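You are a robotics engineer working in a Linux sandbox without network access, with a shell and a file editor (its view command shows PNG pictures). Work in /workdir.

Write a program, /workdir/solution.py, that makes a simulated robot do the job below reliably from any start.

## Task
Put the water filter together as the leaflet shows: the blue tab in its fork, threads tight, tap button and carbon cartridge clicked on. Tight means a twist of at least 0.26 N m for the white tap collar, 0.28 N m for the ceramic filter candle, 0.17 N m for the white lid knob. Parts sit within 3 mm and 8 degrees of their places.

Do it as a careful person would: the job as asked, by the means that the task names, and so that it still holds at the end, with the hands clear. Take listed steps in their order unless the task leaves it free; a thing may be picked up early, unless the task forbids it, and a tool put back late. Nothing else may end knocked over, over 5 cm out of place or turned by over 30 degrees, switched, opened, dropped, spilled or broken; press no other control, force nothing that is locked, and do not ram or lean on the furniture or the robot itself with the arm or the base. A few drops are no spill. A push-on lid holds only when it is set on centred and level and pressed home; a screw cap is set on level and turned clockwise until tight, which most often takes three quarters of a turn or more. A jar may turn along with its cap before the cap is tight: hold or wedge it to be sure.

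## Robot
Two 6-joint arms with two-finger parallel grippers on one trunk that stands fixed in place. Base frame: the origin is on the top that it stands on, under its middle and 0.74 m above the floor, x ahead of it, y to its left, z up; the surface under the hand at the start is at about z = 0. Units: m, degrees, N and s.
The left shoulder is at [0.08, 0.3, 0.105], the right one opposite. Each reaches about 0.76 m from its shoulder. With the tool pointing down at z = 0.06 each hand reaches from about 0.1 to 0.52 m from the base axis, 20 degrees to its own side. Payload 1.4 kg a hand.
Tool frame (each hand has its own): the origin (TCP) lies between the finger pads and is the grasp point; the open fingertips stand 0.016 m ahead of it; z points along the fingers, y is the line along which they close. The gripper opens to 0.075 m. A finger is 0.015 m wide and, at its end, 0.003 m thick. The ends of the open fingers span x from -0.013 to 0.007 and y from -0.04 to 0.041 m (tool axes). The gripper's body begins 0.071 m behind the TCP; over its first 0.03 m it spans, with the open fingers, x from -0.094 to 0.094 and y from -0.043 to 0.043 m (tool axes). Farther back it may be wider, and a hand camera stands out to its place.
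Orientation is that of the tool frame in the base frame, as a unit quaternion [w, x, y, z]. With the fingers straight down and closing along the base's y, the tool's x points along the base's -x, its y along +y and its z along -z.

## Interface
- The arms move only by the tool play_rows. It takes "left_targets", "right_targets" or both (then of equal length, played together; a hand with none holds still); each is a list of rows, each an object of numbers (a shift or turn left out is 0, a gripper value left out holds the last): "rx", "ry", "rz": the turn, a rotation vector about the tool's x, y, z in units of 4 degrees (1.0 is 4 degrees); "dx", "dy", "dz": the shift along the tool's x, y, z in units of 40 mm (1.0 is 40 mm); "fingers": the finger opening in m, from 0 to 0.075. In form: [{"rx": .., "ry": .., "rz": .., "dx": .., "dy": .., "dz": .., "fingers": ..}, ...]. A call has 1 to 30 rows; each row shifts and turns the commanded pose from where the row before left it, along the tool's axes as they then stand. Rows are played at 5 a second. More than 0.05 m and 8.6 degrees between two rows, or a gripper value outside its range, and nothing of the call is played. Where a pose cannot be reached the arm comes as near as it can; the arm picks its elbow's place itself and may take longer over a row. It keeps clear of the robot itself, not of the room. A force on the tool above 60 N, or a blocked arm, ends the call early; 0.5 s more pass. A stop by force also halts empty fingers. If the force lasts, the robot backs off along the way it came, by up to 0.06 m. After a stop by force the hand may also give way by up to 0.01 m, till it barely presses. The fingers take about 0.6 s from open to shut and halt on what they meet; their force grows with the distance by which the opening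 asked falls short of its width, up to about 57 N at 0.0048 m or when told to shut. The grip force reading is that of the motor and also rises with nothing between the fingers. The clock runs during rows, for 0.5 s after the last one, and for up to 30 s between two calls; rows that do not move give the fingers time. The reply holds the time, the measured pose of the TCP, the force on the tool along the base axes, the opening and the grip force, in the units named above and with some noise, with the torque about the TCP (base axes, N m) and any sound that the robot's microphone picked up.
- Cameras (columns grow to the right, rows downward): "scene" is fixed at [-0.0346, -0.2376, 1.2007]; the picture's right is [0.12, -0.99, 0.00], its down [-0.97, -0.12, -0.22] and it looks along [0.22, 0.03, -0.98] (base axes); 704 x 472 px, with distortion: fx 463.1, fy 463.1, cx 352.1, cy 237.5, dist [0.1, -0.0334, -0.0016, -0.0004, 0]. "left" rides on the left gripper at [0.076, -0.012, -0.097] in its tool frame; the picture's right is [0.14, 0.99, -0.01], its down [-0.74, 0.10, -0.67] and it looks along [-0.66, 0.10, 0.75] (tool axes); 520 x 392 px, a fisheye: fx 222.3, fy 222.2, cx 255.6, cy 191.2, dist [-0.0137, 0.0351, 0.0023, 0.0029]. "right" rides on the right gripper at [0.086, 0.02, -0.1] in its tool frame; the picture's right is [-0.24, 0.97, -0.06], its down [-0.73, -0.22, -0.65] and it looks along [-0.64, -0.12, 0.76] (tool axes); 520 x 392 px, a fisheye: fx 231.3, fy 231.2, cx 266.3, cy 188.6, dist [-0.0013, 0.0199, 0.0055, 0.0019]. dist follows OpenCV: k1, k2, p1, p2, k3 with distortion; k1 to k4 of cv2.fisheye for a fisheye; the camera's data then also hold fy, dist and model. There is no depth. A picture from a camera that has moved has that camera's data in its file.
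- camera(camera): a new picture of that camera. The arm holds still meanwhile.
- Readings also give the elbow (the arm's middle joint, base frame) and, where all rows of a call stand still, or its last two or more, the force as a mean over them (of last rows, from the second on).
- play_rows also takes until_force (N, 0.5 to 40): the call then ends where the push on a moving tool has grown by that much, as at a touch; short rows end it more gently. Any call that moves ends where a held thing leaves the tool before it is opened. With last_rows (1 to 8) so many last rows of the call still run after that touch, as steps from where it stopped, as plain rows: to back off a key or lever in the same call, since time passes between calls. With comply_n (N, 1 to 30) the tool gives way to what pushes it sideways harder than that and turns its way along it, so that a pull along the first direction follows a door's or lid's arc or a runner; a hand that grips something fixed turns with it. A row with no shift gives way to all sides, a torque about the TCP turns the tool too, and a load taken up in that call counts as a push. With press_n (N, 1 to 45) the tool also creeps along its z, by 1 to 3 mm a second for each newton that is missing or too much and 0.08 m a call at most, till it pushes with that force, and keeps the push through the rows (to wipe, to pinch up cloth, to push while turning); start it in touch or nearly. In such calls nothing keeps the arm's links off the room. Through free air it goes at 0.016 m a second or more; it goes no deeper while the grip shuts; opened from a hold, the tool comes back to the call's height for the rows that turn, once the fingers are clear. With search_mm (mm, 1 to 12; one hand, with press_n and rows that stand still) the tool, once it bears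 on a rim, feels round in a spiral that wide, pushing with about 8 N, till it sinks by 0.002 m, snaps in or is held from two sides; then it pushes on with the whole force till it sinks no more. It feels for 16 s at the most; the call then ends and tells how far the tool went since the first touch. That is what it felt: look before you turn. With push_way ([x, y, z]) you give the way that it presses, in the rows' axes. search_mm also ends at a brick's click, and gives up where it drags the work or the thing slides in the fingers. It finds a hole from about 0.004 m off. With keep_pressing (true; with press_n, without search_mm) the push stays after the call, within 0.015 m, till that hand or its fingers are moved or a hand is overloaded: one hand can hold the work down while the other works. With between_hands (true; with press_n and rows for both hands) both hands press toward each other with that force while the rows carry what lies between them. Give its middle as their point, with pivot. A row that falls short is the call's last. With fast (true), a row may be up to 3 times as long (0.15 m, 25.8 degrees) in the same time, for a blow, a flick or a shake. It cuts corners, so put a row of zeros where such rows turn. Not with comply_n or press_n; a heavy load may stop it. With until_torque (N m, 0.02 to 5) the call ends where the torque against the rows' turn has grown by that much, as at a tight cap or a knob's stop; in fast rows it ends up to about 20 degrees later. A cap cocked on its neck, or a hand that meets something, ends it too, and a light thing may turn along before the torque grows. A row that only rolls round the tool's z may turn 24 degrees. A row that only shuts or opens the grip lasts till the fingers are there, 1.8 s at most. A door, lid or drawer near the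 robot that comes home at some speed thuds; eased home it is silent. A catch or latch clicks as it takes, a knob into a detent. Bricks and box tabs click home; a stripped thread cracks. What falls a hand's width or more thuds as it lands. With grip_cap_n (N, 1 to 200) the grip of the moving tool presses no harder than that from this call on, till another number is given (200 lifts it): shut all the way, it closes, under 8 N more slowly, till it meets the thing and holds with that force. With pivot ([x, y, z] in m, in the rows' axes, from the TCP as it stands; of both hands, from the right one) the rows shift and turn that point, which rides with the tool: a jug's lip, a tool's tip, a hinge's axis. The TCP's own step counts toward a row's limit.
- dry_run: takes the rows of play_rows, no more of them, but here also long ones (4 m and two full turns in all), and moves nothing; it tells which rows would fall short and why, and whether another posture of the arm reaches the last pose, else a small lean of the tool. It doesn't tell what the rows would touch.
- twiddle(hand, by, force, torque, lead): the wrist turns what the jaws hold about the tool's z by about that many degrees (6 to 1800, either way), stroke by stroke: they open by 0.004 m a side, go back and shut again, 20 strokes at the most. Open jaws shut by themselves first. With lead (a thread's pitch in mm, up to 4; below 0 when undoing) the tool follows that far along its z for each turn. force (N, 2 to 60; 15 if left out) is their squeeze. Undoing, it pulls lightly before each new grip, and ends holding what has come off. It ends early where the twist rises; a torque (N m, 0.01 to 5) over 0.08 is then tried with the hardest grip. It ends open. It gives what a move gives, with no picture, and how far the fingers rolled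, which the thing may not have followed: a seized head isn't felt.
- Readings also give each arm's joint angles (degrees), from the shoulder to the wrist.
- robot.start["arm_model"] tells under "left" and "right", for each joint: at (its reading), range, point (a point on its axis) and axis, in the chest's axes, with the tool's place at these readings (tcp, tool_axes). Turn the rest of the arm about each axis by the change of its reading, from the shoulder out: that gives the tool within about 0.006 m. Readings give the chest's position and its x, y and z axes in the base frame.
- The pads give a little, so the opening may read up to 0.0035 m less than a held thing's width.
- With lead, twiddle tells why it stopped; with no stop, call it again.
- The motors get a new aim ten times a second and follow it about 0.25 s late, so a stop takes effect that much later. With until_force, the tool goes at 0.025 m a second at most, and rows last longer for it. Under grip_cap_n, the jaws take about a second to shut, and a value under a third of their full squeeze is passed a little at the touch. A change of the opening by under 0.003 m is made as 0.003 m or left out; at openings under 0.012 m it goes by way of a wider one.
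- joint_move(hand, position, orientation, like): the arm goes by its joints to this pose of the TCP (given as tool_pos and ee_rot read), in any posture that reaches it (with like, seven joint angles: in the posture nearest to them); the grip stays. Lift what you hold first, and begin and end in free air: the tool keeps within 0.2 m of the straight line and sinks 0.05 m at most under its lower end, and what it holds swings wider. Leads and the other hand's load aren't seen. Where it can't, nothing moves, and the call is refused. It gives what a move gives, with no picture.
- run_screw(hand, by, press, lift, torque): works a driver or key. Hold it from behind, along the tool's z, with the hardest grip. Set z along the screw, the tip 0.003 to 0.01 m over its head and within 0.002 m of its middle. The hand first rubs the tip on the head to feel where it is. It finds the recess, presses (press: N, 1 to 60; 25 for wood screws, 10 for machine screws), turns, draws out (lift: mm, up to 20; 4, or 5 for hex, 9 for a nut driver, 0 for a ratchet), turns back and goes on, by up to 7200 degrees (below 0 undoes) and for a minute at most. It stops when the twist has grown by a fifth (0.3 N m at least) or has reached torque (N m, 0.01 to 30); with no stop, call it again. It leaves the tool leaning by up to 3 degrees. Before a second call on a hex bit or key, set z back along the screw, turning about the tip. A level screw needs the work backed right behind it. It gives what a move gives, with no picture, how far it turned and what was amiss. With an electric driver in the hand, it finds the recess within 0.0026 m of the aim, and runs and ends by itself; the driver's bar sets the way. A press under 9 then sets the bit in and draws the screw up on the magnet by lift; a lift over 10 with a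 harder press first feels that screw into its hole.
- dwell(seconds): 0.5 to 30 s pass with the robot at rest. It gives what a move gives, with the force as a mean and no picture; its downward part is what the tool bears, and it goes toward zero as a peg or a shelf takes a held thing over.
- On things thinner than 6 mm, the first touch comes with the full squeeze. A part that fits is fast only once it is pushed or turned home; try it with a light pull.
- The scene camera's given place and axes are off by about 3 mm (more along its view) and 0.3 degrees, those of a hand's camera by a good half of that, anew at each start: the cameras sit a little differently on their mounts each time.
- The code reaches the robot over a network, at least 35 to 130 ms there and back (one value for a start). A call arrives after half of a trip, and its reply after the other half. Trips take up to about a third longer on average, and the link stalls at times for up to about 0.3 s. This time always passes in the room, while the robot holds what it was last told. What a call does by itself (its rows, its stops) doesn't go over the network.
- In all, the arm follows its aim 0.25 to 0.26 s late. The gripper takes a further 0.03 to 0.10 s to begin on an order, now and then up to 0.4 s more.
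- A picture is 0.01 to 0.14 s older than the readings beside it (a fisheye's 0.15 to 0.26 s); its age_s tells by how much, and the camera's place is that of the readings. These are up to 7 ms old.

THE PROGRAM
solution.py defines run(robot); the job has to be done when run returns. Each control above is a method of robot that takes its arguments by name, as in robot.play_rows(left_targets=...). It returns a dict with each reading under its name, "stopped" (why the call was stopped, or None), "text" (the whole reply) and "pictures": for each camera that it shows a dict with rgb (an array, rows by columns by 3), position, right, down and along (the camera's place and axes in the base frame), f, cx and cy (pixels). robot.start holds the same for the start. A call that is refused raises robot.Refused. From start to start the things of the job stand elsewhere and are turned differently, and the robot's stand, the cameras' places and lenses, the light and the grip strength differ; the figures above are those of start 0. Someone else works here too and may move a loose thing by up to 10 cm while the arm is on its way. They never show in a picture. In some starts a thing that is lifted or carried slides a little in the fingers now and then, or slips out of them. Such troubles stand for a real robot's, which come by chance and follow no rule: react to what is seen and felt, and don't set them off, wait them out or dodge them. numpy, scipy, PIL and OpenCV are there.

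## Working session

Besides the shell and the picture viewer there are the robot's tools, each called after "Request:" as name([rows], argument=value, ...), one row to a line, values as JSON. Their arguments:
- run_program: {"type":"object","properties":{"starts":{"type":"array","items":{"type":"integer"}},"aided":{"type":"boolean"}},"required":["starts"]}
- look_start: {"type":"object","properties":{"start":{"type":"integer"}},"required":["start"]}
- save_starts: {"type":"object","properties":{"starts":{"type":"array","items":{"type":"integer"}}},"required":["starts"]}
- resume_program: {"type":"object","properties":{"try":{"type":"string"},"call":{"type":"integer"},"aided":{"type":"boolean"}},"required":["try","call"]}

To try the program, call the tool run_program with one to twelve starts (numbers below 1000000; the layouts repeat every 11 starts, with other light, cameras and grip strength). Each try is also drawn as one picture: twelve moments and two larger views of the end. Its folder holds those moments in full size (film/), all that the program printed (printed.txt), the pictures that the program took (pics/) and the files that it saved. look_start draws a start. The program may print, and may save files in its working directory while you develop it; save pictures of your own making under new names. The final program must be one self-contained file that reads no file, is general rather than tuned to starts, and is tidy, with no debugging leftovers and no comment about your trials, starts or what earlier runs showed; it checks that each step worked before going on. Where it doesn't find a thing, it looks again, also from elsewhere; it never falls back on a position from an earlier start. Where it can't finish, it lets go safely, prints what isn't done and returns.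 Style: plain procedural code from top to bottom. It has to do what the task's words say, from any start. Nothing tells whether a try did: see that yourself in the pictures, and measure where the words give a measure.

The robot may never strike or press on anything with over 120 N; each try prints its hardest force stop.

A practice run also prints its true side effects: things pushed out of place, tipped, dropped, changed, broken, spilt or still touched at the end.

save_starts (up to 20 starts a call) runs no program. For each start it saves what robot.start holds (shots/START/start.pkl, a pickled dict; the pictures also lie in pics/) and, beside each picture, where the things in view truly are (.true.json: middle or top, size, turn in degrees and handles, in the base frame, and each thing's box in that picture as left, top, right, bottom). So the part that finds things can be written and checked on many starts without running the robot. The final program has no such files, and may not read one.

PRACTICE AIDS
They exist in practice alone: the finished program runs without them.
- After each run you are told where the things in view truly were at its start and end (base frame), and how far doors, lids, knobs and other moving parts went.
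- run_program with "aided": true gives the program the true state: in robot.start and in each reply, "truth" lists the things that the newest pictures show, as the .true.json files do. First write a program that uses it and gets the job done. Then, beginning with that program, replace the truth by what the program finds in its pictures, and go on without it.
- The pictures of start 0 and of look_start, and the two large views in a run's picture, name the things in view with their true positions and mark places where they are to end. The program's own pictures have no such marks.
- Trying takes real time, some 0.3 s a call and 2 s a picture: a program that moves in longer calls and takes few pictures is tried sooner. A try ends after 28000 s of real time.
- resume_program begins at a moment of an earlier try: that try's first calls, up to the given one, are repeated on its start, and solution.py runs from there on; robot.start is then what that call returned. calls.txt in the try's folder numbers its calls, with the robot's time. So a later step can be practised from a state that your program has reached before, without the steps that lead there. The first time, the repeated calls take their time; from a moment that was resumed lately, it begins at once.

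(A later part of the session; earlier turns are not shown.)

```bash
cd /workdir; cat src/c_vision.py src/d_shapes.py
```

```text
# ---------------------------------------------------------------- pictures and edge fitting

def to_pixels(view, points):
    """Pixels of points that are given in the camera's axes."""
    k = view.dist
    x, y, z = points[..., 0], points[..., 1], points[..., 2]
    if view.model == "fisheye":
        r = np.hypot(x, y) + 1e-12
        a = np.minimum(np.arctan2(r, z), 1.5)
        gain = a * (1 + a ** 2 * (k[0] + a ** 2 * (k[1] + a ** 2 * (k[2] + a ** 2 * k[3])))) / r
        u, v = x * gain, y * gain
    else:
        x, y = x / z, y / z
        r2 = np.minimum(x * x + y * y, 2.0)
        gain = 1 + r2 * (k[0] + r2 * (k[1] + r2 * k[4]))
        u = x * gain + 2 * k[2] * x * y + k[3] * (r2 + 2 * x * x)
        v = y * gain + k[2] * (r2 + 2 * y * y) + 2 * k[3] * x * y
    return np.stack([view.f * u + view.cx, view.fy * v + view.cy], -1)


def sample(image, pixels):
    flat = pixels.reshape(-1, pixels.shape[-2], 2).astype(np.float32)
    return cv2.remap(image, flat, None, cv2.INTER_LINEAR).reshape(pixels.shape[:-1] + image.shape[2:])


def camera_pose(picture):
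    pose = shift(*np.array(picture["position"]) * 1000)
    axes = np.array([picture["right"], picture["down"], picture["along"]]).T
    pose[:3, :3] = Rotation.from_matrix(axes).as_matrix()
    return pose


def gradients(image):
    """The edges' power at each pixel, and that power as a vector at twice their angle."""
    smooth = cv2.GaussianBlur(image, (0, 0), 1.0)
    gx, gy = (cv2.Sobel(smooth, -1, *order, scale=0.125) for order in ((1, 0), (0, 1)))
    return (gx * gx + gy * gy).sum(2), np.stack([(gx * gx - gy * gy).sum(2), 2 * (gx * gy).sum(2)], -1)


def edge_field(image, valid, noise):
    power, doubled = gradients(image)
    return (doubled * (valid / (power + (3 * noise) ** 2))[..., None]).astype(np.float32)


def prepare(picture):
    """A view: the picture with its camera's pose, its valid area and its edge directions."""
    view = SimpleNamespace(**{key: picture[key] for key in ("f", "fy", "cx", "cy", "dist", "model")})
    view.pose = camera_pose(picture)
    rgb = picture["rgb"].astype(np.float32)
    view.valid = np.ones(rgb.shape[:2], np.uint8)
    if view.model == "fisheye":
        v, u = np.indices(view.valid.shape)
        radius = np.hypot(u - view.cx, v - view.cy)
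        lit = cv2.blur(rgb.max(2), (3, 3)) > 25
        view.valid = (radius < np.percentile(radius[lit], 99.9) - 5).astype(np.uint8)
    view.valid[:3] = view.valid[-3:] = view.valid[:, :3] = view.valid[:, -3:] = 0
    view.rgb = rgb / np.percentile(rgb[view.valid > 0], 85, axis=0).astype(np.float32)
    grey = view.rgb.mean(2, keepdims=True)
    view.image = np.concatenate([grey, view.rgb - grey], 2)
    view.noise = max(float(np.sqrt(np.percentile(gradients(view.image)[0][view.valid > 0], 35))), 0.002)
    view.field = edge_field(view.image, view.valid, view.noise)
    return view


def visible_edges(view, shape, pose, screen):
    """The shape's edges that are hidden neither by itself nor by the screen."""
    points, ways, weights = outline(shape, apply(inv(pose), view.pose[:3, 3]), 3.5 / view.f)
    seen = ~hidden(placed(shape, pose) + screen, apply(pose, points), view.pose[:3, 3])
    return points[seen], ways[seen], weights[seen]


def project(view, pose, points, ways):
    """Pixels of these edge points and the edges' normals there."""
    frame = inv(view.pose) @ pose
    pixels = to_pixels(view, apply(frame, points))
    along = to_pixels(view, apply(frame, points + ways * 0.1)) - pixels
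    along /= norm(along)[:, None] + 1e-12
    return pixels, np.stack([-along[:, 1], along[:, 0]], 1)


def edge_scores(field, pixels, normals, weights):
    """How well edges at these pixels (last axis but one) agree with the picture: 0 by chance, 1 at best."""
    doubled = np.stack([normals[:, 0] ** 2 - normals[:, 1] ** 2, 2 * normals[:, 0] * normals[:, 1]], 1)
    found = sample(field, pixels).reshape(pixels.shape[:-2] + (-1,))
    return found @ (doubled * weights[:, None]).ravel() / (weights.sum() + 1e-9)


def agreement(view, edges, pose):
    """How well those of the edges that lie in the picture agree with it."""
    if not len(edges[0]):
        return 0.0
    pixels, normals = project(view, pose, *edges[:2])
    return float(edge_scores(view.field, pixels[None], normals, edges[2] * sample(view.valid, pixels[None])[0])[0])


def edge_offsets(view, pixels, normals, reach):
    """For each point, how far along its normal the picture's edge lies, and how clear that edge is."""
    across = np.arange(-reach - 1.5, reach + 1.51, 0.25)
    along = np.stack([normals[:, 1], -normals[:, 0]], 1)
    strip = sum(sample(view.image, (pixels + along * t)[:, None] + normals[:, None] * across[:, None])
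                for t in (-1.5, -0.5, 0.5, 1.5)) / 4
    slope = norm(ndimage.gaussian_filter1d(strip, 2.4, axis=1, order=1, mode="nearest")) * 4
    clear = slope ** 2 / (slope ** 2 + (4 * view.noise) ** 2)
    peak = (slope >= np.roll(slope, 1, 1)) & (slope > np.roll(slope, -1, 1)) & (np.abs(across) <= reach)
    merit = peak * np.sqrt(slope) * clear * np.exp(-0.5 * (across / (0.6 * reach)) ** 2)
    rows, best = np.arange(len(pixels)), np.clip(merit.argmax(1), 1, len(across) - 2)
    low, mid, high = slope[rows, best - 1], slope[rows, best], slope[rows, best + 1]
    offsets = across[best] + 0.125 * np.clip((high - low) / (2 * mid - low - high + 1e-12), -1, 1)
    return offsets, clear[rows, best] * peak[rows, best] * (sample(view.valid, pixels[None])[0] > 0)


def pixel_slopes(view, pose, spread, values, points):
    frame = inv(view.pose) @ pose
    return slopes_of(lambda v: to_pixels(view, apply(frame @ nudge(spread @ v), points)), values)


def refine(view, edges, pose, spread, values, reaches):
    """Draws the edges onto the picture's edges, starting from these values."""
    points, ways, weights = edges
    for reach in reaches:
        pixels, normals = project(view, pose @ nudge(spread @ values), points, ways)
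        offsets, clear = edge_offsets(view, pixels, normals, reach)
        slopes = np.einsum("ni,nik->nk", normals, pixel_slopes(view, pose, spread, values, points))
        step = np.zeros(len(values))
        for width in (1.0, 0.5, 0.3, 0.3):
            trust = clear * weights / (1 + ((offsets - slopes @ step) / (width * reach)) ** 2) ** 2
            trust *= 3 / (1 + trust.sum() / 60)
            information = slopes.T @ (slopes * trust[:, None]) + np.eye(len(values))
            step = np.linalg.solve(information, slopes.T @ (trust * offsets) - values)
        values = values + step
    found = pose @ nudge(spread @ values)
    return SimpleNamespace(pose=found, values=values, doubt=inv(information), score=agreement(view, edges, found))


def match(view, edges, pose, spread):
    """The best fit of the edges near pose. spread turns values of 0 +- 1 into offsets in the pose's axes."""
    points, ways, weights = edges
    count = spread.shape[1]
    pixels, normals = project(view, pose, points, ways)
    some = np.flatnonzero(sample(view.valid, pixels[None])[0] > 0) if len(points) else []
    if len(some) < 12:
        return SimpleNamespace(pose=pose, values=np.zeros(count), doubt=np.eye(count), score=0.0)
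    some = some[::len(some) // 200 + 1]
    rng = np.random.default_rng(0)
    slopes = pixel_slopes(view, pose, spread, np.zeros(count), points[some]).reshape(-1, count)
    metric = np.linalg.cholesky(slopes.T @ slopes / len(some) + 1e-6 * np.eye(count))
    guesses = rng.normal(size=(int(np.clip(25 * (metric ** 2).sum(), 300, 8000)), count)) * 1.3
    for blur, keep in ((2.5, 60), (2.0, 40), (1.2, 25), (0.5, 5)):
        moved = pixels[some] + (guesses @ slopes.T).reshape(len(guesses), -1, 2)
        field = cv2.GaussianBlur(view.field, (0, 0), blur)
        merit = edge_scores(field, moved, normals[some], weights[some]) - 0.003 * (guesses ** 2).sum(1)
        guesses, best = guesses[np.argsort(-merit)], []
        while len(guesses) and len(best) < keep:
            best.append(guesses[0])
            guesses = guesses[norm((guesses - guesses[0]) @ metric) > max(blur, 1.5)]
        scatter = np.linalg.cholesky(inv(2 * np.eye(count) + metric @ metric.T * (1.2 / blur) ** 2))
        guesses = np.concatenate([best, np.repeat(best, 40, 0) + rng.normal(size=(len(best) * 40, count)) @ scatter.T])
    fits = [refine(view, edges, pose, spread, values, (4, 3, 2.5, 2, 1.5)) for values in best]
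    return max(fits, key=lambda found: found.score - 0.004 * found.values @ found.values)


def fit(view, shape, pose, spread, screen):
    """Fits the shape to the view; once more with fresh edges if it lay far from pose."""
    spread = np.diag(spread) if np.ndim(spread) == 1 else spread
    found = match(view, visible_edges(view, shape, pose, screen), pose, spread)
    edges = visible_edges(view, shape, found.pose, screen)
    if found.score > 0.1 and len(edges[0]) > 12:
        found = refine(view, edges, pose, spread, found.values, (3, 2, 1.5, 1.5))
    return found


# ---------------------------------------------------------------- the parts and the gripper

TAP_Y = -124.4
STUDS = [(45.2 * np.cos(a), 45.2 * np.sin(a)) for a in np.radians([60, 180, 300])]
TAP = [lathe([(5.3, 88.7, 1), (10.4, 88.7, 1), (10.4, 71.5, 0.5), (14.7, 71.5, 1), (14.7, 38, 1), (4.5, 38, 0),
              (4.5, 22, 0.5), (0, 22, 0), (0, 50, 0), (5.3, 50, 0)], 0, TAP_Y)]
SHAPES = {
    "base": [lathe([(0, 44.9, 0), (28.2, 44.9, 0.5), (28.2, 51.3, 1), (32, 51.3, 0.5), (32, 44.9, 1), (84.1, 44.9, 1),
                    (88.2, 0, 1), (0, 0, 0)]),
             lathe([(81.5, 120.3, 0), (83.8, 120.3, 1), (83.8, 44.9, 0), (81.5, 44.9, 0)], clear=True),
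             box((-9, 9), (-111, -83), (44, 62), 0), box((83.4, 103.2), (-16.5, 16.5), (102.5, 116.9)),
             box((89.6, 103.2), (12, 16.5), (116.9, 127.5)), box((89.6, 103.2), (-16.5, -12), (116.9, 127.5))] + TAP,
    "spindle": [lathe([(0, 60.2, 0), (3.6, 60.2, 1), (4.8, 58.6, 0.5), (4.8, 38, 0.5), (9.3, 38, 1), (9.3, 35.5, 0.5),
                       (4.8, 35.5, 0), (4.8, 1, 1), (0, 0, 0)])],
    "seal": [lathe([(10.8, 4.6, 1), (14.9, 4.6, 1), (14.9, 0, 1), (10.8, 0, 1)])],
    "collar": [lathe([(5.2, 20.3, 1), (15.8, 20.3, 1), (15.8, 0, 1), (10.8, 0, 0), (10.8, 16, 0), (5.2, 16, 0)])],
    "button": [lathe([(0, 18, 0), (7, 17, 0), (13.4, 14.6, 1), (13.4, 0, 1), (0, 0, 0)])],
    "mineral": [lathe([(0, 39.3, 0), (11, 39.3, 0), (12.4, 38, 1), (12.4, 30.6, 0.5), (27.3, 30.6, 1), (27.3, 26.2, 1),
                       (27.3, 4.9, 1), (27.3, 0, 1), (0, 0, 0)])],
    "carbon": [lathe([(0, 29.6, 0), (24.5, 29.6, 0), (26.8, 28.4, 1), (26.8, 4.9, 1), (27.2, 0, 1), (0, 0, 0)])],
    "deck": [lathe([(0, 44.1, 0), (8.4, 44.1, 1), (8.4, 18.4, 1), (79.9, 18.4, 1), (79.9, 12.3, 0.5), (87, 12.3, 1),
                    (87, 7.4, 1), (80, 7.4, 0), (80, 0, 0), (0, 0, 0)]),
             box((86, 111.2), (-10.8, 10.8), (9.5, 12))] + [post(x, y, 5, 37.7, 18.4) for x, y in STUDS],
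    "washer": [lathe([(5.9, 4.5, 1), (16.8, 4.5, 1), (16.8, 0, 1), (5.9, 0, 1)])],
    "candle": [lathe([(0, 92.8, 0), (11.8, 92.8, 1), (11.8, 78.3, 1), (14, 78.3, 0), (18.7, 72.5, 0), (18.7, 15.7, 1),
                      (18.7, 0, 1), (5.3, 0, 1), (5.3, 14, 0), (0, 14, 0)])],
    "sleeve": [lathe([(20.2, 69, 1), (22.9, 69, 1), (22.9, 62.3, 1), (22.9, 6, 1), (22.9, 0, 1), (20.2, 0, 0)])],
    "tank": [lathe([(81.3, 116.4, 0), (83.4, 116.4, 1), (83.4, 0, 1), (81.3, 0, 0)], clear=True)],
    "lid": [lathe([(0, 46.5, 0), (2, 46.5, 1), (3, 45.5, 0), (3, 35.1, 1), (11.5, 35.1, 1), (11.5, 20.4, 1),
                   (86.8, 11.9, 1), (86.8, 6.9, 1), (80, 6.9, 0), (80, 0, 0), (0, 0, 0)])],
    "knob": [lathe([(0, 28.5, 0), (10, 27.3, 0), (17.3, 24.8, 1), (17.3, 17.6, 0.5), (11.7, 17.6, 0), (11.7, 0, 1),
                    (0, 0, 0)])],
}
FINGER_RIDGE = np.array([(-45.5, 1.7, -31.2), (-4.9, -0.5, 13.2), (6.5, 0.0, 15.4), (7.0, 2.2, 14.8),
                         (7.0, 7.15, -12.4), (7.0, 21.2, -46.0)])


def gripper_shape(opening):
    tip = [(-7, 0.3, 16.5), (8, 0.3, 16.5), (-7, 3, 16.5), (8, 3, 16.5),
           (-31, 0.3, -12), (8, 0.3, -12), (-31, 8.5, -12), (8, 8.5, -12)]
    root = tip[4:] + [(-58, 0.5, -38), (-95, 1, -50), (-95, 25, -50), (8, 25, -50),
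                      (-95, 1, -72), (8, 1, -72), (-95, 25, -72), (8, 25, -72)]
    fingers = [hull([(x, side * (y + opening / 2), z) for x, y, z in corners], 0)
               for side in (1, -1) for corners in (tip, root)]
    return fingers + [box((-96, 13), (-52, 52), (-97, -62), 0), box((-76, -12), (-33, 33), (-200, -97), 0)]


def gripper_balls(opening, camera):
    """Balls (x, y, z, radius) that outline the hand."""
    balls = []
    for z in (15, 10, 4, -3, -11, -20, -29, -39, -50, -62):
        back, thick = np.interp(z, (-50, -39, 0, 15), (-94, -53, -18, -5)), np.interp(z, (-50, -12, 15), (25, 7, 3))
        for x in np.linspace(back, 7, int((7 - back) / (6 - z / 7)) + 2):
            balls += [(x, side * (opening / 2 + y), z, 0) for side in (1, -1) for y in (0, thick)[x not in (back, 7):]]
    balls += [(x, y, -80, 19) for x in (-79, -54, -29, -4) for y in (-35, -12, 12, 35)]
    balls += [(-44, 0, z, 33) for z in (-115, -140, -165)]
    return np.array(balls + [(x, camera[1], -105, 10) for x in (15, 35, 55)] + [(*camera + (7, 0, -8), 24)])


def finger_edges(opening):
    points, ways = [], []
    for side in (1, -1):
        ridge = (FINGER_RIDGE + (0, opening / 2, 0)) * (1, side, 1)
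        for a, b in zip(ridge, ridge[1:]):
            count = int(norm(b - a) / 3 + 0.6)
            points += [a + (b - a) * (k + 0.5) / count for k in range(count)]
            ways += [(b - a) / norm(b - a)] * count
    return np.array(points), np.array(ways), np.ones(len(points))
```

```bash
cd /workdir; cat src/e_arm.py src/f_motion.py
```

```text
# ---------------------------------------------------------------- the arms and their errors
# The readings come from the motors, so the hands truly stand off them. A Kalman filter learns that
# from every fit of a thing. Its state, cell.errors, holds a block for each arm and some for the things.

DOWN = np.diag([-1.0, 1.0, -1.0, 1.0])
WRIST = shift(-44, 0, -166.3)
LOW = np.array([-148.0, -88, 2, -88, 2, -118])
HIGH = np.array([173.0, 118, 175, 88, 178, 118])
PLAY_DOUBT = [0.6, 0.6, 0.6, 0.2, 0.2, 0.2]
ARM_DOUBT = ([1, 1.5, 1.5, 2.5, 2, 2]  # joint zeros
             + [0.5, 0.5, 0.7]  # sag of the three pitch joints
             + [12, 12, 8, 0.7, 1.5, 0.3]  # the arm's foot
             + [1.5, 1.5, 1.5, 0.4, 0.4, 0.4]  # the tool on the wrist
             + PLAY_DOUBT)  # play, anew in each picture
# x, y and turn of the loose thing in view and of the filter's base; how a thing's size and lean seem in one picture
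THING, BASE, LOOKS = (slice(2 * len(ARM_DOUBT) + k, 2 * len(ARM_DOUBT) + k + 3) for k in (0, 3, 6))
TABLE, SIZE = LOOKS.stop, LOOKS.stop + 1  # the table's height, and all things' size in percent


def links(arm, joints):
    """The poses of the upper arm, the forearm, the wrist and the tool."""
    q = np.moveaxis(joints, -1, 0)
    upper = arm.foot @ spin("z", -arm.side * q[0]) @ shift(20, 0, 105) @ spin("y", q[1])
    fore = upper @ shift(z=264) @ spin("y", q[2] - 90)
    wrist = fore @ shift(245, 0, 60) @ spin("y", q[3] - 90)
    hand = wrist @ shift(z=-74) @ spin("x", arm.side * (q[4] - 90)) @ spin("z", arm.side * q[5])
    return upper, fore, wrist, hand @ DOWN @ inv(WRIST)


def joints_of(arm, tool):
    """The joint angles that give this tool pose, or each of a stack; nan where it is too far."""
    wrist = inv(arm.foot) @ tool @ WRIST @ DOWN
    heading = bearing(wrist[..., :3, 3])
    wrist = spin("z", -heading) @ wrist
    swing = np.degrees(np.arcsin(np.clip(-wrist[..., 1, 2], -1, 1)))
    pitch = np.arctan2(wrist[..., 0, 2], wrist[..., 2, 2])
    roll = bearing((spin("x", -swing) @ spin("y", -np.degrees(pitch)) @ wrist)[..., :3, 0])
    out, up = wrist[..., 0, 3] - 20 + 74 * np.sin(pitch), wrist[..., 2, 3] - 105 + 74 * np.cos(pitch)
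    fore = np.hypot(245, 60)
    cosine = (out ** 2 + up ** 2 - 264 ** 2 - fore ** 2) / (2 * 264 * fore)
    bend = np.arccos(np.where(np.abs(cosine) < 1, cosine, np.nan))
    shoulder = np.degrees(np.arctan2(out, up) - np.arctan2(fore * np.sin(bend), 264 + fore * np.cos(bend)))
    elbow = np.degrees(bend + np.arctan2(60, 245))
    return np.stack([-arm.side * heading, shoulder, elbow, np.degrees(pitch) + 180 - shoulder - elbow,
                     90 + arm.side * swing, arm.side * roll], -1)


def joint_margin(joints):
    return np.nan_to_num(np.minimum(joints - LOW, HIGH - joints).min(-1), nan=-99.0)


def joint_errors(errors, joints):
    sag = np.zeros(joints.shape)
    sag[..., 1:4] = errors[6:9] * np.sin(np.radians(np.cumsum(joints[..., 1:4], -1)))
    return errors[:6] + sag


def true_tool(arm, joints=None, errors=None):
    """Where the tool truly is at these joint readings (the present ones if none are given)."""
    joints = arm.joints if joints is None else joints
    errors = (cell.errors if errors is None else errors)[arm.block]
    tool = links(arm, joints + joint_errors(errors, joints))[3]
    return arm.foot @ nudge(errors[9:15]) @ inv(arm.foot) @ tool @ nudge(errors[15:21] + errors[21:27])


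def joints_for(arm, tool):
    """The joint readings at which the tool truly has this pose."""
    errors = cell.errors[arm.block]
    joints = joints_of(arm, arm.foot @ inv(arm.foot @ nudge(errors[9:15])) @ tool
                       @ inv(nudge(errors[15:21] + errors[21:27])))
    return joints - joint_errors(errors, joints - joint_errors(errors, joints))


def forget(part, doubts):
    """Starts this part of the filter's state anew, at zero."""
    cell.errors[part] = cell.doubt[part, :] = cell.doubt[:, part] = 0
    cell.doubt[part, part] = np.diag(np.square(doubts))


def loosen(part, doubts):
    cell.doubt[part, part] += np.diag(np.square(doubts))


def note(reply):
    """Takes over the readings of a reply."""
    cell.reply = reply
    cell.heard += str(reply.get("heard", ""))
    for arm in cell.arms:
        arm.read = shift(*np.array(reply[arm.name + "_tool_pos"]) * 1000)
        arm.read[:3, :3] = Rotation.from_quat(np.roll(reply[arm.name + "_ee_rot"], -1)).as_matrix()
        arm.joints = joints_of(arm, arm.read)
        arm.opening = reply[arm.name + "_opening"] * 1000
        arm.force = np.array(reply.get(arm.name + "_mean force", reply[arm.name + "_contact_force"]))
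        arm.torque = np.array(reply[arm.name + "_wrist_torque"])


def set_up(robot):
    """The arms, their cameras' true places on the hands, and the filter."""
    count = len(ARM_DOUBT)
    cell.robot, cell.heard, cell.count = robot, "", 0
    cell.things, cell.base, cell.watched, cell.size, cell.mistaken, cell.fitted = [], None, None, None, [], []
    cell.arms = [SimpleNamespace(name=name, side=side, foot=shift(60, 300 * side), load=None, calibrated=False,
                                 block=slice(i * count, (i + 1) * count))
                 for i, (name, side) in enumerate((("left", 1), ("right", -1)))]
    cell.errors = np.zeros(SIZE + 1)
    cell.doubt = np.diag(np.square(ARM_DOUBT * 2 + [0] * 9 + [5, 2.0]))
    note(robot.start)
    for arm in cell.arms:
        view = prepare(robot.start["pictures"][arm.name])
        fingers = match(view, finger_edges(arm.opening), arm.read, np.eye(6, 3) * 1.5)
        arm.bracket = inv(arm.read) @ view.pose
        arm.mount = inv(fingers.pose) @ view.pose if fingers.score > 0.5 else arm.bracket
        slopes = slopes_of(lambda errors: true_tool(arm, errors=errors)[:3, 3], cell.errors)
        gain = cell.doubt @ slopes.T @ inv(slopes @ cell.doubt @ slopes.T + 4.0 ** 2 * np.eye(3))
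        cell.doubt -= gain @ slopes @ cell.doubt


# ---------------------------------------------------------------- keeping clear and moving

ROOM = 22.0  # more clearance than this counts no further
UPPER_ARM, FOREARM = [box((-35, 35), (-40, 40), (-30, 300), 0)], [box((-35, 275), (-40, 40), (-30, 100), 0)]
WRIST_LINK = [box((-40, 35), (-35, 35), (-110, 0), 0)]
ARM_BALLS = [np.array([(x, 0, 60, 33) for x in (90, 130, 170, 210, 245)]), np.array([(0, 0, -40, 33)])]
STAND = [post(0, 0, 54, 50, -10), dict(box((-24, 24), (-24, 24), (0, 700)), clear=True)] + [
    body for y in (300, -300)
    for body in (post(64, y, 61, 112, -10), post(60, y, 46, 160), box((22, 102), (y - 106, y + 106), (-10, 57)))]


def arm_shape(arm):
    tool = true_tool(arm)
    parts = [placed(shape, pose) for shape, pose in zip((UPPER_ARM, FOREARM, WRIST_LINK), links(arm, arm.joints))]
    camera = box(*(arm.mount[:3, 3, None] + ((-65, 25), (-18, 18), (-25, 12))), 0)
    return sum(parts, placed(gripper_shape(arm.opening) + [camera], tool))


def other(arm):
    return cell.arms[arm.side > 0]


def obstacles(*without):
    """Everything on the table as one shape."""
    standing = [thing for thing in cell.things if not any(thing is it for it in without)
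                and not any(thing is arm.load for arm in cell.arms)]
    return sum((placed(thing.shape, thing.pose) for thing in standing), STAND + cell.clutter)


def clearance(arm, joints, opening, around, carried=None):
    """For each set of joint angles, how near the arm and the points it carries come to the shape around."""
    tools = true_tool(arm, joints)
    groups = [(tools, gripper_balls(opening, arm.mount[:3, 3])), *zip(links(arm, joints)[1:3], ARM_BALLS)]
    if carried is not None:
        groups.append((tools, np.c_[carried, np.zeros(len(carried))]))
    points = np.concatenate([apply(poses, balls[:, :3]) for poses, balls in groups], 1)
    radii = np.concatenate([balls[:, 3] for _, balls in groups])
    over_table = points[..., 2] - cell.errors[TABLE] + 10 * (radii == 0)
    return np.minimum((np.minimum(distances(around, points), over_table) - radii).min(1), ROOM)


def skin(shape):
    """Points that outline a shape for keeping it clear of others."""
    spacing = max(8.0, shape[0]["high"][0] / 4)
    points = np.concatenate([outline(shape, np.array(eye), spacing / 1e4)[0] for eye in ((1e4, 0, 0), (0, 1e4, 0))])
    return points[np.unique(np.round(points / spacing * 1.5), axis=0, return_index=True)[1]]


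def play(arm, rows, **options):
    """Plays the rows. Tells whether a force or torque ended them early."""
    for first in range(0, len(rows), 30):
        try:
            note(cell.robot.play_rows(**{arm.name + "_targets": rows[first:first + 30]}, **options))
        except cell.robot.Refused as refusal:
            raise Trouble(f"a move was refused ({refusal})")
        if cell.reply["stopped"]:
            return True
    return False


def rows_through(arm, joints, brisk=False):
    """Rows from the tool's reading through the poses of these joint readings; brisk ones skip some."""
    if joint_margin(joints).min() < -1:
        raise Trouble(f"the {arm.name} arm does not reach there")

    def length(a, b):
        step = offset_of(inv(a) @ b)
        return max(norm(step[:3]) / 47, norm(step[3:]) / 8.3)

    poses, here, rows = links(arm, joints)[3], arm.read, []
    for i, pose in enumerate(poses):
        if brisk and i + 1 < len(poses) and length(here, poses[i + 1]) < 1:
            continue
        step, count = offset_of(inv(here) @ pose), int(length(here, pose)) + 1
        for k in range(count):
            part = offset_of(inv(nudge(step * k / count)) @ nudge(step * (k + 1) / count))
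            rows.append(dict(zip(("dx", "dy", "dz", "rx", "ry", "rz"), (part / (40, 40, 40, 4, 4, 4)).tolist())))
        here = pose
    return rows


def line(start, goal, stride):
    """Poses on the straight way to goal, at most stride apart."""
    step = offset_of(inv(start) @ goal)
    count = int(max(norm(step[:3]) / stride, norm(step[3:]) / min(stride / 2, 6))) + 1
    return np.array([start @ nudge(step * k / count) for k in range(1, count + 1)])


def move(arm, goal, stride=15.0, rest=1, **options):
    """Moves the tool straight to goal, then rests for so many rows."""
    rows = rows_through(arm, joints_for(arm, line(true_tool(arm), goal, stride)))
    return play(arm, rows + [{"dx": 0.0}] * rest, **options)


def settle(arm, goal, within=0.5):
    """Moves to goal and corrects what the soft joints fell short by."""
    for _ in range(3):
        error = offset_of(inv(true_tool(arm)) @ goal)
        if norm(error[:3]) < within and norm(error[3:]) < 1:
            return
        move(arm, goal)


def rise(arm, height):
    """Straight up by this height, or as far as the arm gets. A hand that has pressed needs a second go."""
    goal = shift(z=height) @ true_tool(arm)
    for _ in range(2):
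        joints = joints_for(arm, line(true_tool(arm), goal, 15.0))
        joints = joints[np.cumprod(joint_margin(joints) > 0.5) > 0]
        if len(joints) and goal[2, 3] - true_tool(arm)[2, 3] > min(5, height / 2):
            play(arm, rows_through(arm, joints))


def set_fingers(arm, opening, rows=4, **options):
    play(arm, [{"fingers": float(np.clip(opening, 0, 75)) / 1000}] * rows, **options)


def way_to(arm, goal):
    """Joint readings along a free way to the goal's, by way of up to two points above its ends."""
    around = obstacles() + arm_shape(other(arm))
    carried = apply(arm.load.hold, skin(arm.load.shape)) if arm.load else None
    ends = np.array([arm.joints, goal])
    end_points, end_gaps = true_tool(arm, ends)[:, :3, 3], clearance(arm, ends, arm.opening, around, carried)

    def leg(a, b, stride=4):
        return np.linspace(a, b, int(np.abs(b - a) @ (1, 1, 0.7, 0.5, 0.4, 0.3) / stride) + 2)[1:]

    def spare(a, b):
        joints = leg(a, b)
        away = norm(true_tool(arm, joints)[:, None, :3, 3] - end_points)
        wanted = np.minimum((end_gaps - 2 + 0.15 * away).min(1), ROOM - 2)
        return (clearance(arm, joints, arm.opening, around, carried) - wanted).min()

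    rng, near = np.random.default_rng(0), [[end] for end in ends]
    tried = {}
    for scatter in (0, 0.4, 0.7, 1.0, 1.3, 1.3):
        for end, points in zip(ends, near):
            raised = end + scatter * rng.normal((0, -22, -8, 0, 0, 0), (8, 14, 18, 18, 8, 20), (6, 6))
            points += [q for q in np.clip(raised, LOW + 3, HIGH - 3) if scatter and spare(end, q) > 0]
        pairs = [(i, j) for i in range(len(near[0])) for j in range(len(near[1])) if (i, j) not in tried]
        pairs.sort(key=lambda p: norm(np.diff([ends[0], near[0][p[0]], near[1][p[1]], ends[1]], axis=0)).sum())
        for i, j in pairs[:14]:
            tried[i, j] = spare(near[0][i], near[1][j])
            if tried[i, j] > 0:
                corners = [ends[0], near[0][i], near[1][j], ends[1]]
                return np.concatenate([leg(a, b, 1) for a, b in zip(corners, corners[1:])])
    raise Trouble(f"no free way for the {arm.name} arm")


def travel(arm, goal, opening=None):
    """Takes the tool through free air to the goal pose; an empty hand takes on this opening there."""
    joints = joints_for(arm, goal)
    if joint_margin(joints) < 0:
        raise Trouble(f"the {arm.name} arm does not reach there")
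    rest = {"dx": 0.0} if opening is None else {"fingers": min(opening, 75) / 1000}
    stopped = play(arm, rows_through(arm, way_to(arm, joints), brisk=True) + [rest] * 2)
    if stopped or norm(true_tool(arm)[:3, 3] - goal[:3, 3]) > 20:
        raise Trouble(f"the {arm.name} arm was stopped on its way")


def tool_at(point, heading, tilt):
    """The tool pose at a point, with level jaws; the fingers lean from straight down toward the heading."""
    return shift(*point) @ spin("z", heading) @ spin("y", -tilt) @ DOWN


def park(arm):
    """Takes the arm high and to its own side."""
    goal = arm.foot @ spin("z", 55 * arm.side) @ tool_at((290, 0, 260), 0, 40)
    if norm(true_tool(arm)[:3, 3] - goal[:3, 3]) > 30:
        travel(arm, goal)
```

```bash
cd /workdir; cat src/g_look.py src/h_scene.py
```

```text
# ---------------------------------------------------------------- looking with a hand's camera

LEAST, GOOD = 0.3, 0.5  # the agreement of a thing's edges at which it counts as seen, and as well seen


def snap(arm):
    """A view from the hand's camera, placed where the filter expects it."""
    view = prepare(cell.robot.camera(camera=arm.name)["pictures"][arm.name])
    view.arm, view.joints = arm, joints_of(arm, view.pose @ inv(arm.bracket))
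    forget(slice(arm.block.stop - 6, arm.block.stop), PLAY_DOUBT)
    view.pose = true_tool(arm, view.joints) @ arm.mount
    return view


def screen_for(view, thing):
    """What may hide the thing from the view: the hands, their loads and the other things."""
    arm, tool = view.arm, view.pose @ inv(view.arm.mount)
    screen = placed(gripper_shape(arm.opening), tool) + arm_shape(other(arm))
    for it in cell.things:
        holders = [hand for hand in cell.arms if hand.load is it]
        pose = (tool if holders[0] is arm else true_tool(holders[0])) @ it.hold if holders else it.pose
        if it is not thing and norm(pose[:3, 3] - tool[:3, 3]) < 400:
            screen += placed(it.shape, pose)
    return screen


def watch(thing, doubt):
    """Makes a loose thing the one in view, its place known only to within doubt."""
    cell.watched = thing
    forget(THING, [doubt, doubt, doubt * (1.0 if thing.lying else 0.6)])


def corrected(thing, change):
    """The thing's pose after this change of the filter's state."""
    x, y, turn = change[BASE] if thing is cell.base else change[THING] * (thing is cell.watched)
    place = thing.pose[:3, 3]
    return (shift(*place + (x, y, change[TABLE])) @ spin("z", turn) @ shift(*-place) @ thing.pose
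            @ grow(1 + change[SIZE] / 100))


def best_fit(view, thing, pose, spreads):
    """Fits the thing with wider and wider spreads, till one fits well. Gives the fit and its spread's number."""
    screen, best = screen_for(view, thing), None
    for number, spread in enumerate(spreads):
        found = fit(view, thing.face, pose, spread, screen)
        if norm(found.values) < 5.5 and found.score > (best[0].score + 0.08 if best else LEAST + 0.05 * number):
            best = found, number
        if best and best[0].score > GOOD and norm(best[0].values) < 3.5:
            break
    return best or (None, None)


def locate(view, thing):
    """Fits a thing that rests on the table, and lets the filter learn from it. Gives the fit, or None."""
    forget(LOOKS, np.array([20, 30, 30]) / thing.face[0]["high"][0])
    arm, before = view.arm, cell.errors.copy()

    def seen(camera, where):
        return grow(1 / size_of(where)) @ inv(camera) @ where

    def expected(errors):
        size, *leans = errors[LOOKS]
        where = corrected(thing, errors - before) @ nudge([0, 0, 0, *leans, 0]) @ grow(1 + size / 100)
        return seen(true_tool(arm, view.joints, errors) @ arm.mount, where)

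    back, place = inv(expected(before)), BASE if thing is cell.base else THING
    slopes = slopes_of(lambda errors: offset_of(back @ expected(errors)), before)
    slacks = [np.array([1, 1, 0.5]) * slack for slack in ((0, 4, 14) if thing is cell.base else (0, 14))]
    spreads = [np.linalg.cholesky(slopes @ cell.doubt @ slopes.T + slopes[:, place] * slack ** 2 @ slopes[:, place].T)
               for slack in slacks]
    found, number = best_fit(view, thing, thing.pose, spreads)
    if not found:
        return None
    loosen(place, slacks[number])
    gain = cell.doubt @ slopes.T @ inv(spreads[number].T)
    measured = offset_of(back @ seen(view.pose, found.pose))
    for _ in range(3):
        missing = measured - offset_of(back @ expected(cell.errors))
        cell.errors = cell.errors + gain @ np.linalg.solve(spreads[number], missing)
    cell.doubt = cell.doubt - gain @ (np.eye(6) - found.doubt) @ gain.T
    view.pose = true_tool(arm, view.joints) @ arm.mount
    change = cell.errors - before
    growth = grow(1 + change[SIZE] / 100)
    cell.size *= growth[0, 0]
    for it in cell.things:
        it.pose, it.hold, it.grasped = corrected(it, change), it.hold @ growth, it.grasped @ growth
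    return found


def see_base(arm):
    """Takes a picture and finds the filter in it. Gives the view."""
    view = snap(arm)
    if not locate(view, cell.base):
        raise Lost("the filter's base is not where it was seen")
    return view


def check_hold(view):
    """Fits the hand's load and notes how it sits in the fingers; it may have slid since it was grasped."""
    arm, thing = view.arm, view.arm.load
    tool = view.pose @ inv(arm.mount)
    axes, grip = thing.grasped[:3, :3].T / size_of(thing.grasped), apply(inv(thing.grasped), (0, 0, 6))
    ray = grip - apply(inv(thing.grasped), arm.mount[:3, 3])
    seeming = np.r_[ray * 0.25 / thing.face[0]["high"][0], 0, 0, 0]
    spreads = []
    for slide in (1.0, 3.5):
        turns = axes * (1.0, 2.5 * slide, 1.0)
        spreads.append(np.c_[np.block([[axes * (1.2 * slide, 0.6, 1.2 * slide), np.cross(grip, np.radians(turns.T)).T],
                                       [np.zeros((3, 3)), turns]]), seeming])
    found, number = best_fit(view, thing, tool @ thing.grasped, spreads)
    if found:
        thing.hold = thing.grasped @ nudge(spreads[number][:, :6] @ found.values[:6])
        thing.grasped = thing.hold if number else thing.grasped
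    return found


def new_thing(kind, pose, lying=False):
    """shape: all its bodies; face: those that it is recognised by; hold: its pose in the tool's axes while held."""
    cell.count += 1
    return SimpleNamespace(number=cell.count, kind=kind, shape=SHAPES[kind], face=SHAPES[kind], pose=pose, lying=lying,
                           hold=np.eye(4), grasped=np.eye(4))


def calibrate(arm):
    """Looks at the base from several sides, so that the filter knows the arm's errors there."""
    park(other(arm))
    for swing, tilt, back, side in ((0, 35, 50, 0), (30, 20, 70, 50), (-35, 45, 40, -50), (0, 50, 130, 0), (0, 25, 20, 0)):
        middle = cell.base.pose[:3, 3]
        heading = bearing(middle - arm.foot[:3, 3]) + swing * arm.side
        back += max(norm(middle - arm.foot[:3, 3]) - 520, 0)
        point = apply(shift(*middle) @ spin("z", heading), (-back, side * arm.side, 185))
        goals = np.array([tool_at(point, heading, tilt + more) for more in (0, 10, 20, 30)])
        good = merits(arm, goals, (0,), arm.opening, obstacles()) > 12
        if good.any():
            travel(arm, goals[good][0])
            see_base(arm)
    arm.calibrated = True


# ---------------------------------------------------------------- finding the things on the table

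# Colours against the table's: brightness, red against blue, green, and roughness; and how far each may be off.
PLAIN = np.array([(-0.05, -0.01, 0.0, 0), (0.3, 0.08, 0.04, 9)])
WHITE = np.array([(0.2, 0.03, 0.0, 0), (0.22, 0.07, 0.04, 9)])
GREY = np.array([(-0.53, -0.07, 0.0, 0), (0.28, 0.09, 0.04, 9)])
MOTTLED = np.array([(-0.65, -0.04, 0.0, 0.42), (0.7, 0.1, 0.04, 0.12)])
BLACK = np.array([(-1.25, -0.12, 0.0, 0), (0.3, 0.12, 0.05, 9)])
HOLE = np.array([(-1.6, -0.2, 0.0, 0), (0.55, 0.3, 0.12, 9)])
BLUE = np.array([(-0.47, -0.96, -0.06, 0), (0.35, 0.25, 0.12, 9)])
MESH = np.array([(-0.42, -0.44, -0.03, 0), (0.4, 0.2, 0.06, 9)])
GLASS = np.array([(-0.15, -0.15, 0.01, 0), (0.25, 0.12, 0.05, 9)])
RED = np.array([(-0.55, 0.42, -0.12, 0), (0.3, 0.22, 0.07, 9)])
CLAY = np.array([(0.12, 0.27, 0.02, 0), (0.25, 0.1, 0.04, 9)])
# For each kind: how many there are, the least agreement of its edges and of its colours, its circles
# (radius, height) that show from above, and circles of colour. The kinds that are hardest to mistake come first.
MARKS = {
    "lid": (1, 0.4, 0.45, [(86.8, 10)], [(35, 18, BLUE), (72, 14, BLUE)]),
    "deck": (1, 0.35, 0.6, [(79.9, 18.4), (87, 10)], [(25, 18.4, WHITE), (65, 18.4, WHITE)]),
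    "base": (1, 0.42, 0.5, [(84.1, 44.9), (32, 51.3), (83.8, 120.3)], [(82, 85, GLASS)]),
    "tank": (1, 0.42, 0.5, [(83.4, 116.4), (83.4, 0)], [(82, 58, GLASS)]),
    "sleeve": (3, 0.5, 0.65, [(22.9, 69), (20.2, 69)], [(7, 69, HOLE), (21.5, 69, MESH)]),
    "washer": (3, 0.6, 0.65, [(16.8, 3), (5.9, 3)], [(11.5, 4.5, BLACK), (1, 2, GREY), (24, 0, PLAIN)]),
    "seal": (1, 0.45, 0.65, [(14.9, 3), (10.8, 3)], [(12.8, 4.6, RED), (22, 0, PLAIN)]),
    "button": (1, 0.65, 0.65, [(13.4, 14.6)], [(2, 18, BLUE), (8, 17, BLUE), (28, 0, PLAIN)]),
    "candle": (3, 0.3, 0.55, [], [(4, 37, CLAY), (14, 28, CLAY), (58, 0, PLAIN)]),
    "collar": (1, 0.65, 0.65, [(15.8, 20.3), (5.2, 20.3)], [(11, 20.3, WHITE), (1, 20.3, HOLE)]),
    "mineral": (1, 0.55, 0.65, [(27.3, 30.6), (12.4, 38)], [(20, 30.6, WHITE), (5, 39.3, WHITE)]),
    "knob": (1, 0.6, 0.65, [(17.3, 24.8)], [(2, 28.5, WHITE), (7, 28, WHITE), (12, 27, WHITE), (34, 0, PLAIN)]),
    "carbon": (1, 0.22, 0.6, [(26.8, 28.4)], [(8, 29.6, MOTTLED), (20, 29.6, MOTTLED), (40, 20, PLAIN)]),
    "spindle": (1, 0.2, 0.65, [(9.3, 38)], [(0, 14, GREY), (0, 26, GREY), (5, 38, GREY), (0, 52, GREY), (19, 30, PLAIN)]),
}
LYING = shift(z=18.7) @ spin("y", 90) @ shift(z=-44)  # a candle on its side


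def silhouette(view, shape, margin=2):
    """The pixels that the shape covers."""
    mask = np.zeros_like(view.valid)
    for body in shape:
        points = apply(inv(view.pose) @ body["pose"], body["points"])
        if points[:, 2].min() > 5:
            cv2.fillConvexPoly(mask, cv2.convexHull(to_pixels(view, points).clip(-999, 1999).astype(np.int32)), 1)
    return ndimage.binary_dilation(mask, iterations=margin)


def cover(view, shape):
    """Leaves out what the shape hides."""
    view.valid[silhouette(view, [body for body in shape if not body["clear"]])] = 0
    view.field *= view.valid[..., None]


def from_above(view, image, height=0):
    """The image laid on the table's map, as if all in it were at this height."""
    height = 4 * round(height / 4)
    if height not in view.levels:
        view.levels[height] = to_pixels(view, apply(inv(view.pose), MAP + (height + cell.errors[TABLE]) * UP))
    return sample(image, view.levels[height])


def overview(view):
    """Readies a view for searching: leaves out the robot and takes the colours against the table's."""
    view.levels = {}
    cover(view, arm_shape(cell.arms[0]) + arm_shape(cell.arms[1]) + STAND)
    worktop = (from_above(view, view.valid) > 0) & (np.abs(MAP[..., :2] - (320, 0)) < (300, 650)).all(-1)
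    columns, rows = view.levels[0][worktop][::7].T.astype(int)
    v, u = (np.indices(view.valid.shape).T - (rows.mean(), columns.mean())).T.clip(-0.55 * view.f, 0.55 * view.f) / view.f
    terms, shades = np.stack([u * 0 + 1, u, v, u * u, u * v, v * v], -1), np.log(view.rgb + 0.02)
    factors = np.r_[[np.median(shades[rows, columns], 0)], np.zeros((5, 3))]
    for within in (0.3, 0.2, 0.15, 0.1):
        plain = np.abs(shades[rows, columns] - terms[rows, columns] @ factors - within / 4).max(1) < within
        some = terms[rows[plain], columns[plain]]
        factors = np.linalg.solve(some.T @ some + np.diag([1e-6, 1, 1, 3, 3, 3]), some.T @ shades[rows[plain], columns[plain]])
    rgb = view.rgb / np.exp(terms @ factors)
    grey = rgb.mean(2) + 0.15
    bright = np.log(grey - 0.05) - 0.08
    rough = np.sqrt(np.abs(ndimage.gaussian_filter(bright ** 2, 2.5) - ndimage.gaussian_filter(bright, 2.5) ** 2))
    view.tone = np.float32(np.stack([bright, (rgb[..., 0] - rgb[..., 2]) / grey, (rgb[..., 1] - rgb.mean(2)) / grey, rough], -1))
    sharp = gradients(np.float32(rgb))[0] > 0.07 ** 2
    view.busy = sharp | (np.abs(ndimage.gaussian_filter(view.tone[..., :3], (1, 1, 0)) - (-0.3, -0.03, 0)) > (0.5, 0.15, 0.07)).any(-1)
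    return view


def like(tones, valid, colour):
    """How well the tones agree with the colour, from 0 to 1."""
    return np.float32(np.where(valid, np.exp(-0.25 * (((tones - colour[0]) / colour[1]) ** 2).sum(-1)), 0.4))


def ring_means(image, radius):
    """The image's mean on a circle round each place of the map; of an edge field, what runs along the circle."""
    count = int(radius / PITCH) + 3
    offsets = PITCH * (np.arange(-count, count + 1)[:, None] * 1j + np.arange(-count, count + 1))
    ring = np.exp(-0.5 * ((np.abs(offsets) - radius) / 1.2) ** 2)
    if image.ndim == 2:
        return cv2.filter2D(image, -1, ring / ring.sum())
    kernel = ring / ring.sum() * np.exp(2j * np.angle(offsets))
    return cv2.filter2D(image[..., 0], -1, kernel.real) + cv2.filter2D(image[..., 1], -1, kernel.imag)


def likeness(view, kind, size):
    """For each place of the map, how much it looks like a thing of this kind."""
    rings, colours = MARKS[kind][3:]
    edges = [ring_means(edge_field(from_above(view, view.image, z), from_above(view, view.valid, z), view.noise), r * size)
             for r, z in rings]
    shades = [ring_means(from_above(view, like(view.tone, view.valid, colour), z), r * size) for r, z, colour in colours]
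    return 1.5 * np.abs(np.prod(shades, 0)) ** (1 / len(shades)) + sum(edges) / max(len(edges), 1)


def colour_match(view, kind, pose):
    """How well the colours agree with a thing of this kind at the pose, or at each of a stack."""
    marks = [(circle(radius, height, 12), colour) for radius, height, colour in MARKS[kind][4]]
    if kind == "candle":
        marks = [(np.array([(-10, y, z) for y in across for z in along]), colour) for across, along, colour
                 in (((-11, 0, 11), (20, 32, 44, 56, 68), CLAY), ((-7, 7), (7, 84), WHITE))]
    if kind == "deck":
        marks.append((circle(5, 12, 4) + (99, 0, 0), BLUE))
    spots = [(to_pixels(view, apply(inv(view.pose) @ pose, points)), colour) for points, colour in marks]
    shades = [like(sample(view.tone, at), sample(view.valid, at), colour).mean(-1) for at, colour in spots]
    return np.prod(shades, 0) ** (1 / len(shades))


def candidates(view, kind):
    """The places that look most like a thing of this kind: each the agreement of edges and colours, and the pose."""
    shape, alike, found = SHAPES[kind], likeness(view, kind, cell.size), []
    best = alike.max()
    while len(found) < 5 and alike.max() > best - 0.6:
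        place = MAP[np.unravel_index(alike.argmax(), alike.shape)]
        alike[norm(MAP - place) < 1.3 * shape[0]["high"][0] + 12] = -9
        poses = shift(*place + cell.errors[TABLE] * UP) @ spin("z", np.arange(0.0, 360.0, 5.0)) @ grow(cell.size)
        spread = np.eye(6)[:, (0, 1, 5)] * (2.5, 2.5, 3)
        if kind == "candle":
            poses = np.concatenate([shift(x, y) @ poses[:36] for x in range(-18, 19, 4) for y in range(-18, 19, 4)])
            pose = poses[colour_match(view, kind, poses @ LYING).argmax()]
            poses, spread = pose @ spin("z", np.array([0, 180])) @ LYING, np.eye(6)[:, (1, 2, 3)] * (3, 4, 5)
        elif kind == "deck":
            poses = poses[[colour_match(view, kind, poses).argmax()]]
        elif kind == "base":
            poses = poses[np.argsort([agreement(view, visible_edges(view, shape[2:], pose, []), pose) for pose in poses])[-3:]]
        else:
            poses, spread = poses[:1], spread[:, :2]
        fitted = max((fit(view, shape, pose, spread, []) for pose in poses), key=lambda fitted: fitted.score)
        found.append((fitted.score, colour_match(view, kind, fitted.pose), fitted.pose))
    return found


def size_seen(views):
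    """The size of the parts against their shapes, from the large round ones."""
    sizes = np.arange(0.82, 1.13, 0.02)
    merits = [sum(likeness(view, kind, size).max() for kind in ("lid", "tank") for view in views) for size in sizes]
    return np.average(sizes, weights=np.exp(15 / len(views) * (np.array(merits) - max(merits))))


def footprint(thing):
    radius = 18 if thing.lying else thing.shape[0]["high"][0]
    return apply(thing.pose, (0, 0, 44 * thing.lying))[:2], radius * size_of(thing.pose)


def find_thing(views, kind):
    """The likeliest further thing of this kind that shows in the views, or None."""
    found = sorted((each for view in views for each in candidates(view, kind)), key=lambda each: -each[0] - each[1])
    for score, colour, pose in found:
        thing = new_thing(kind, pose, kind == "candle")
        middle, radius = footprint(thing)
        taken = cell.things + [it for it in cell.mistaken if it.kind == kind]
        apart = all(norm(middle - footprint(it)[0]) > 0.8 * (radius + footprint(it)[1]) for it in taken)
        if score > MARKS[kind][1] and colour > MARKS[kind][2] and apart and distances(cell.clutter[1:], np.r_[middle, 0]) > 0:
            return thing


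def missing(kind):
    return MARKS[kind][0] - cell.fitted.count(kind) - sum(it.kind == kind for it in cell.things)


def find_things(views):
    """Adds the missing things that show in the views, and maps what else stands on the table."""
    cell.size, cell.clutter = cell.size or size_seen(views[-1:]), []
    for thing in cell.things:
        cover(views[-1], placed(thing.shape, thing.pose))
    for kinds in (list(MARKS)[:4], list(MARKS)[4:]):
        for kind in kinds:
            while missing(kind) > 0 and (thing := find_thing(views, kind)):
                cell.things.append(thing)
                for view in views:
                    cover(view, placed(thing.shape, thing.pose))
        map_clutter(views)


def map_clutter(views):
    """Maps what is not bare table in any view that shows it: low things, and large bright ones that stand tall."""
    def morphed(area, operation, width):
        disc = cv2.getStructuringElement(cv2.MORPH_ELLIPSE, (int(width / PITCH) | 1,) * 2)
        return cv2.morphologyEx(np.uint8(area), operation, disc) > 0

    known = sum((placed(thing.shape, thing.pose) for thing in cell.things), [])
    seen, bare, bright = (np.zeros(MAP.shape[:2], bool) for _ in range(3))
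    for view in views:
        shows = from_above(view, view.valid * ~silhouette(view, known, 4)) > 0
        busy = shows & (from_above(view, np.uint8(view.busy)) > 0)
        bright |= busy & (from_above(view, view.tone)[..., 0] > 0)
        seen, bare = seen | shows, bare | shows & ~morphed(busy, cv2.MORPH_CLOSE, 18)
    low = morphed(morphed(seen & ~bare, cv2.MORPH_OPEN, 16), cv2.MORPH_ERODE, 6)
    tall = morphed(bright & ~bare & (MAP[..., 0] > 450), cv2.MORPH_CLOSE, 60)
    tall &= morphed(morphed(tall, cv2.MORPH_OPEN, 110), cv2.MORPH_DILATE, 50)
    cell.clutter = [heap(low, 45), heap(tall, 290)]
    cell.bare = ~low & ~tall & (from_above(views[0], np.ones_like(views[0].valid)) > 0)


def scene_view():
    picture = cell.robot.camera(camera="scene")["pictures"]["scene"]
    return overview(prepare(picture))


def survey(kinds, views=()):
    """Finds all things anew, with the arms swung aside; looks again from elsewhere while one of these kinds is missing."""
    views = list(views)
    for heading, out, height in ((105, 270, 250), (135, 400, 260), (35, 270, 250)):
        for arm in cell.arms:
            if heading > 105:
                travel(arm, arm.foot @ spin("z", heading * arm.side) @ tool_at((270, 0, 250), 0, 40))
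            travel(arm, arm.foot @ spin("z", heading * arm.side) @ tool_at((out, 0, height), 0, 40))
        views.append(scene_view())
        if heading == 105:
            cell.things = [cell.base] if cell.fitted else []
            if cell.fitted:
                find_base(views[-1])
        find_things(views)
        if not any(missing(kind) for kind in kinds):
            break
    if not cell.fitted:
        cell.base = next((thing for thing in cell.things if thing.kind == "base"), None)
        forget(BASE, [8, 8, 2])


def find_base(view):
    """Finds the partly built filter again if it has been moved."""
    base = cell.base
    near, far = (fit(view, base.shape, base.pose, np.eye(6)[:, (0, 1, 5)] * spread, []) for spread in ((7, 7, 1), (45, 45, 8)))
    if far.score > near.score + 0.08:
        base.pose = far.pose
        forget(BASE, [8, 8, 2])
```

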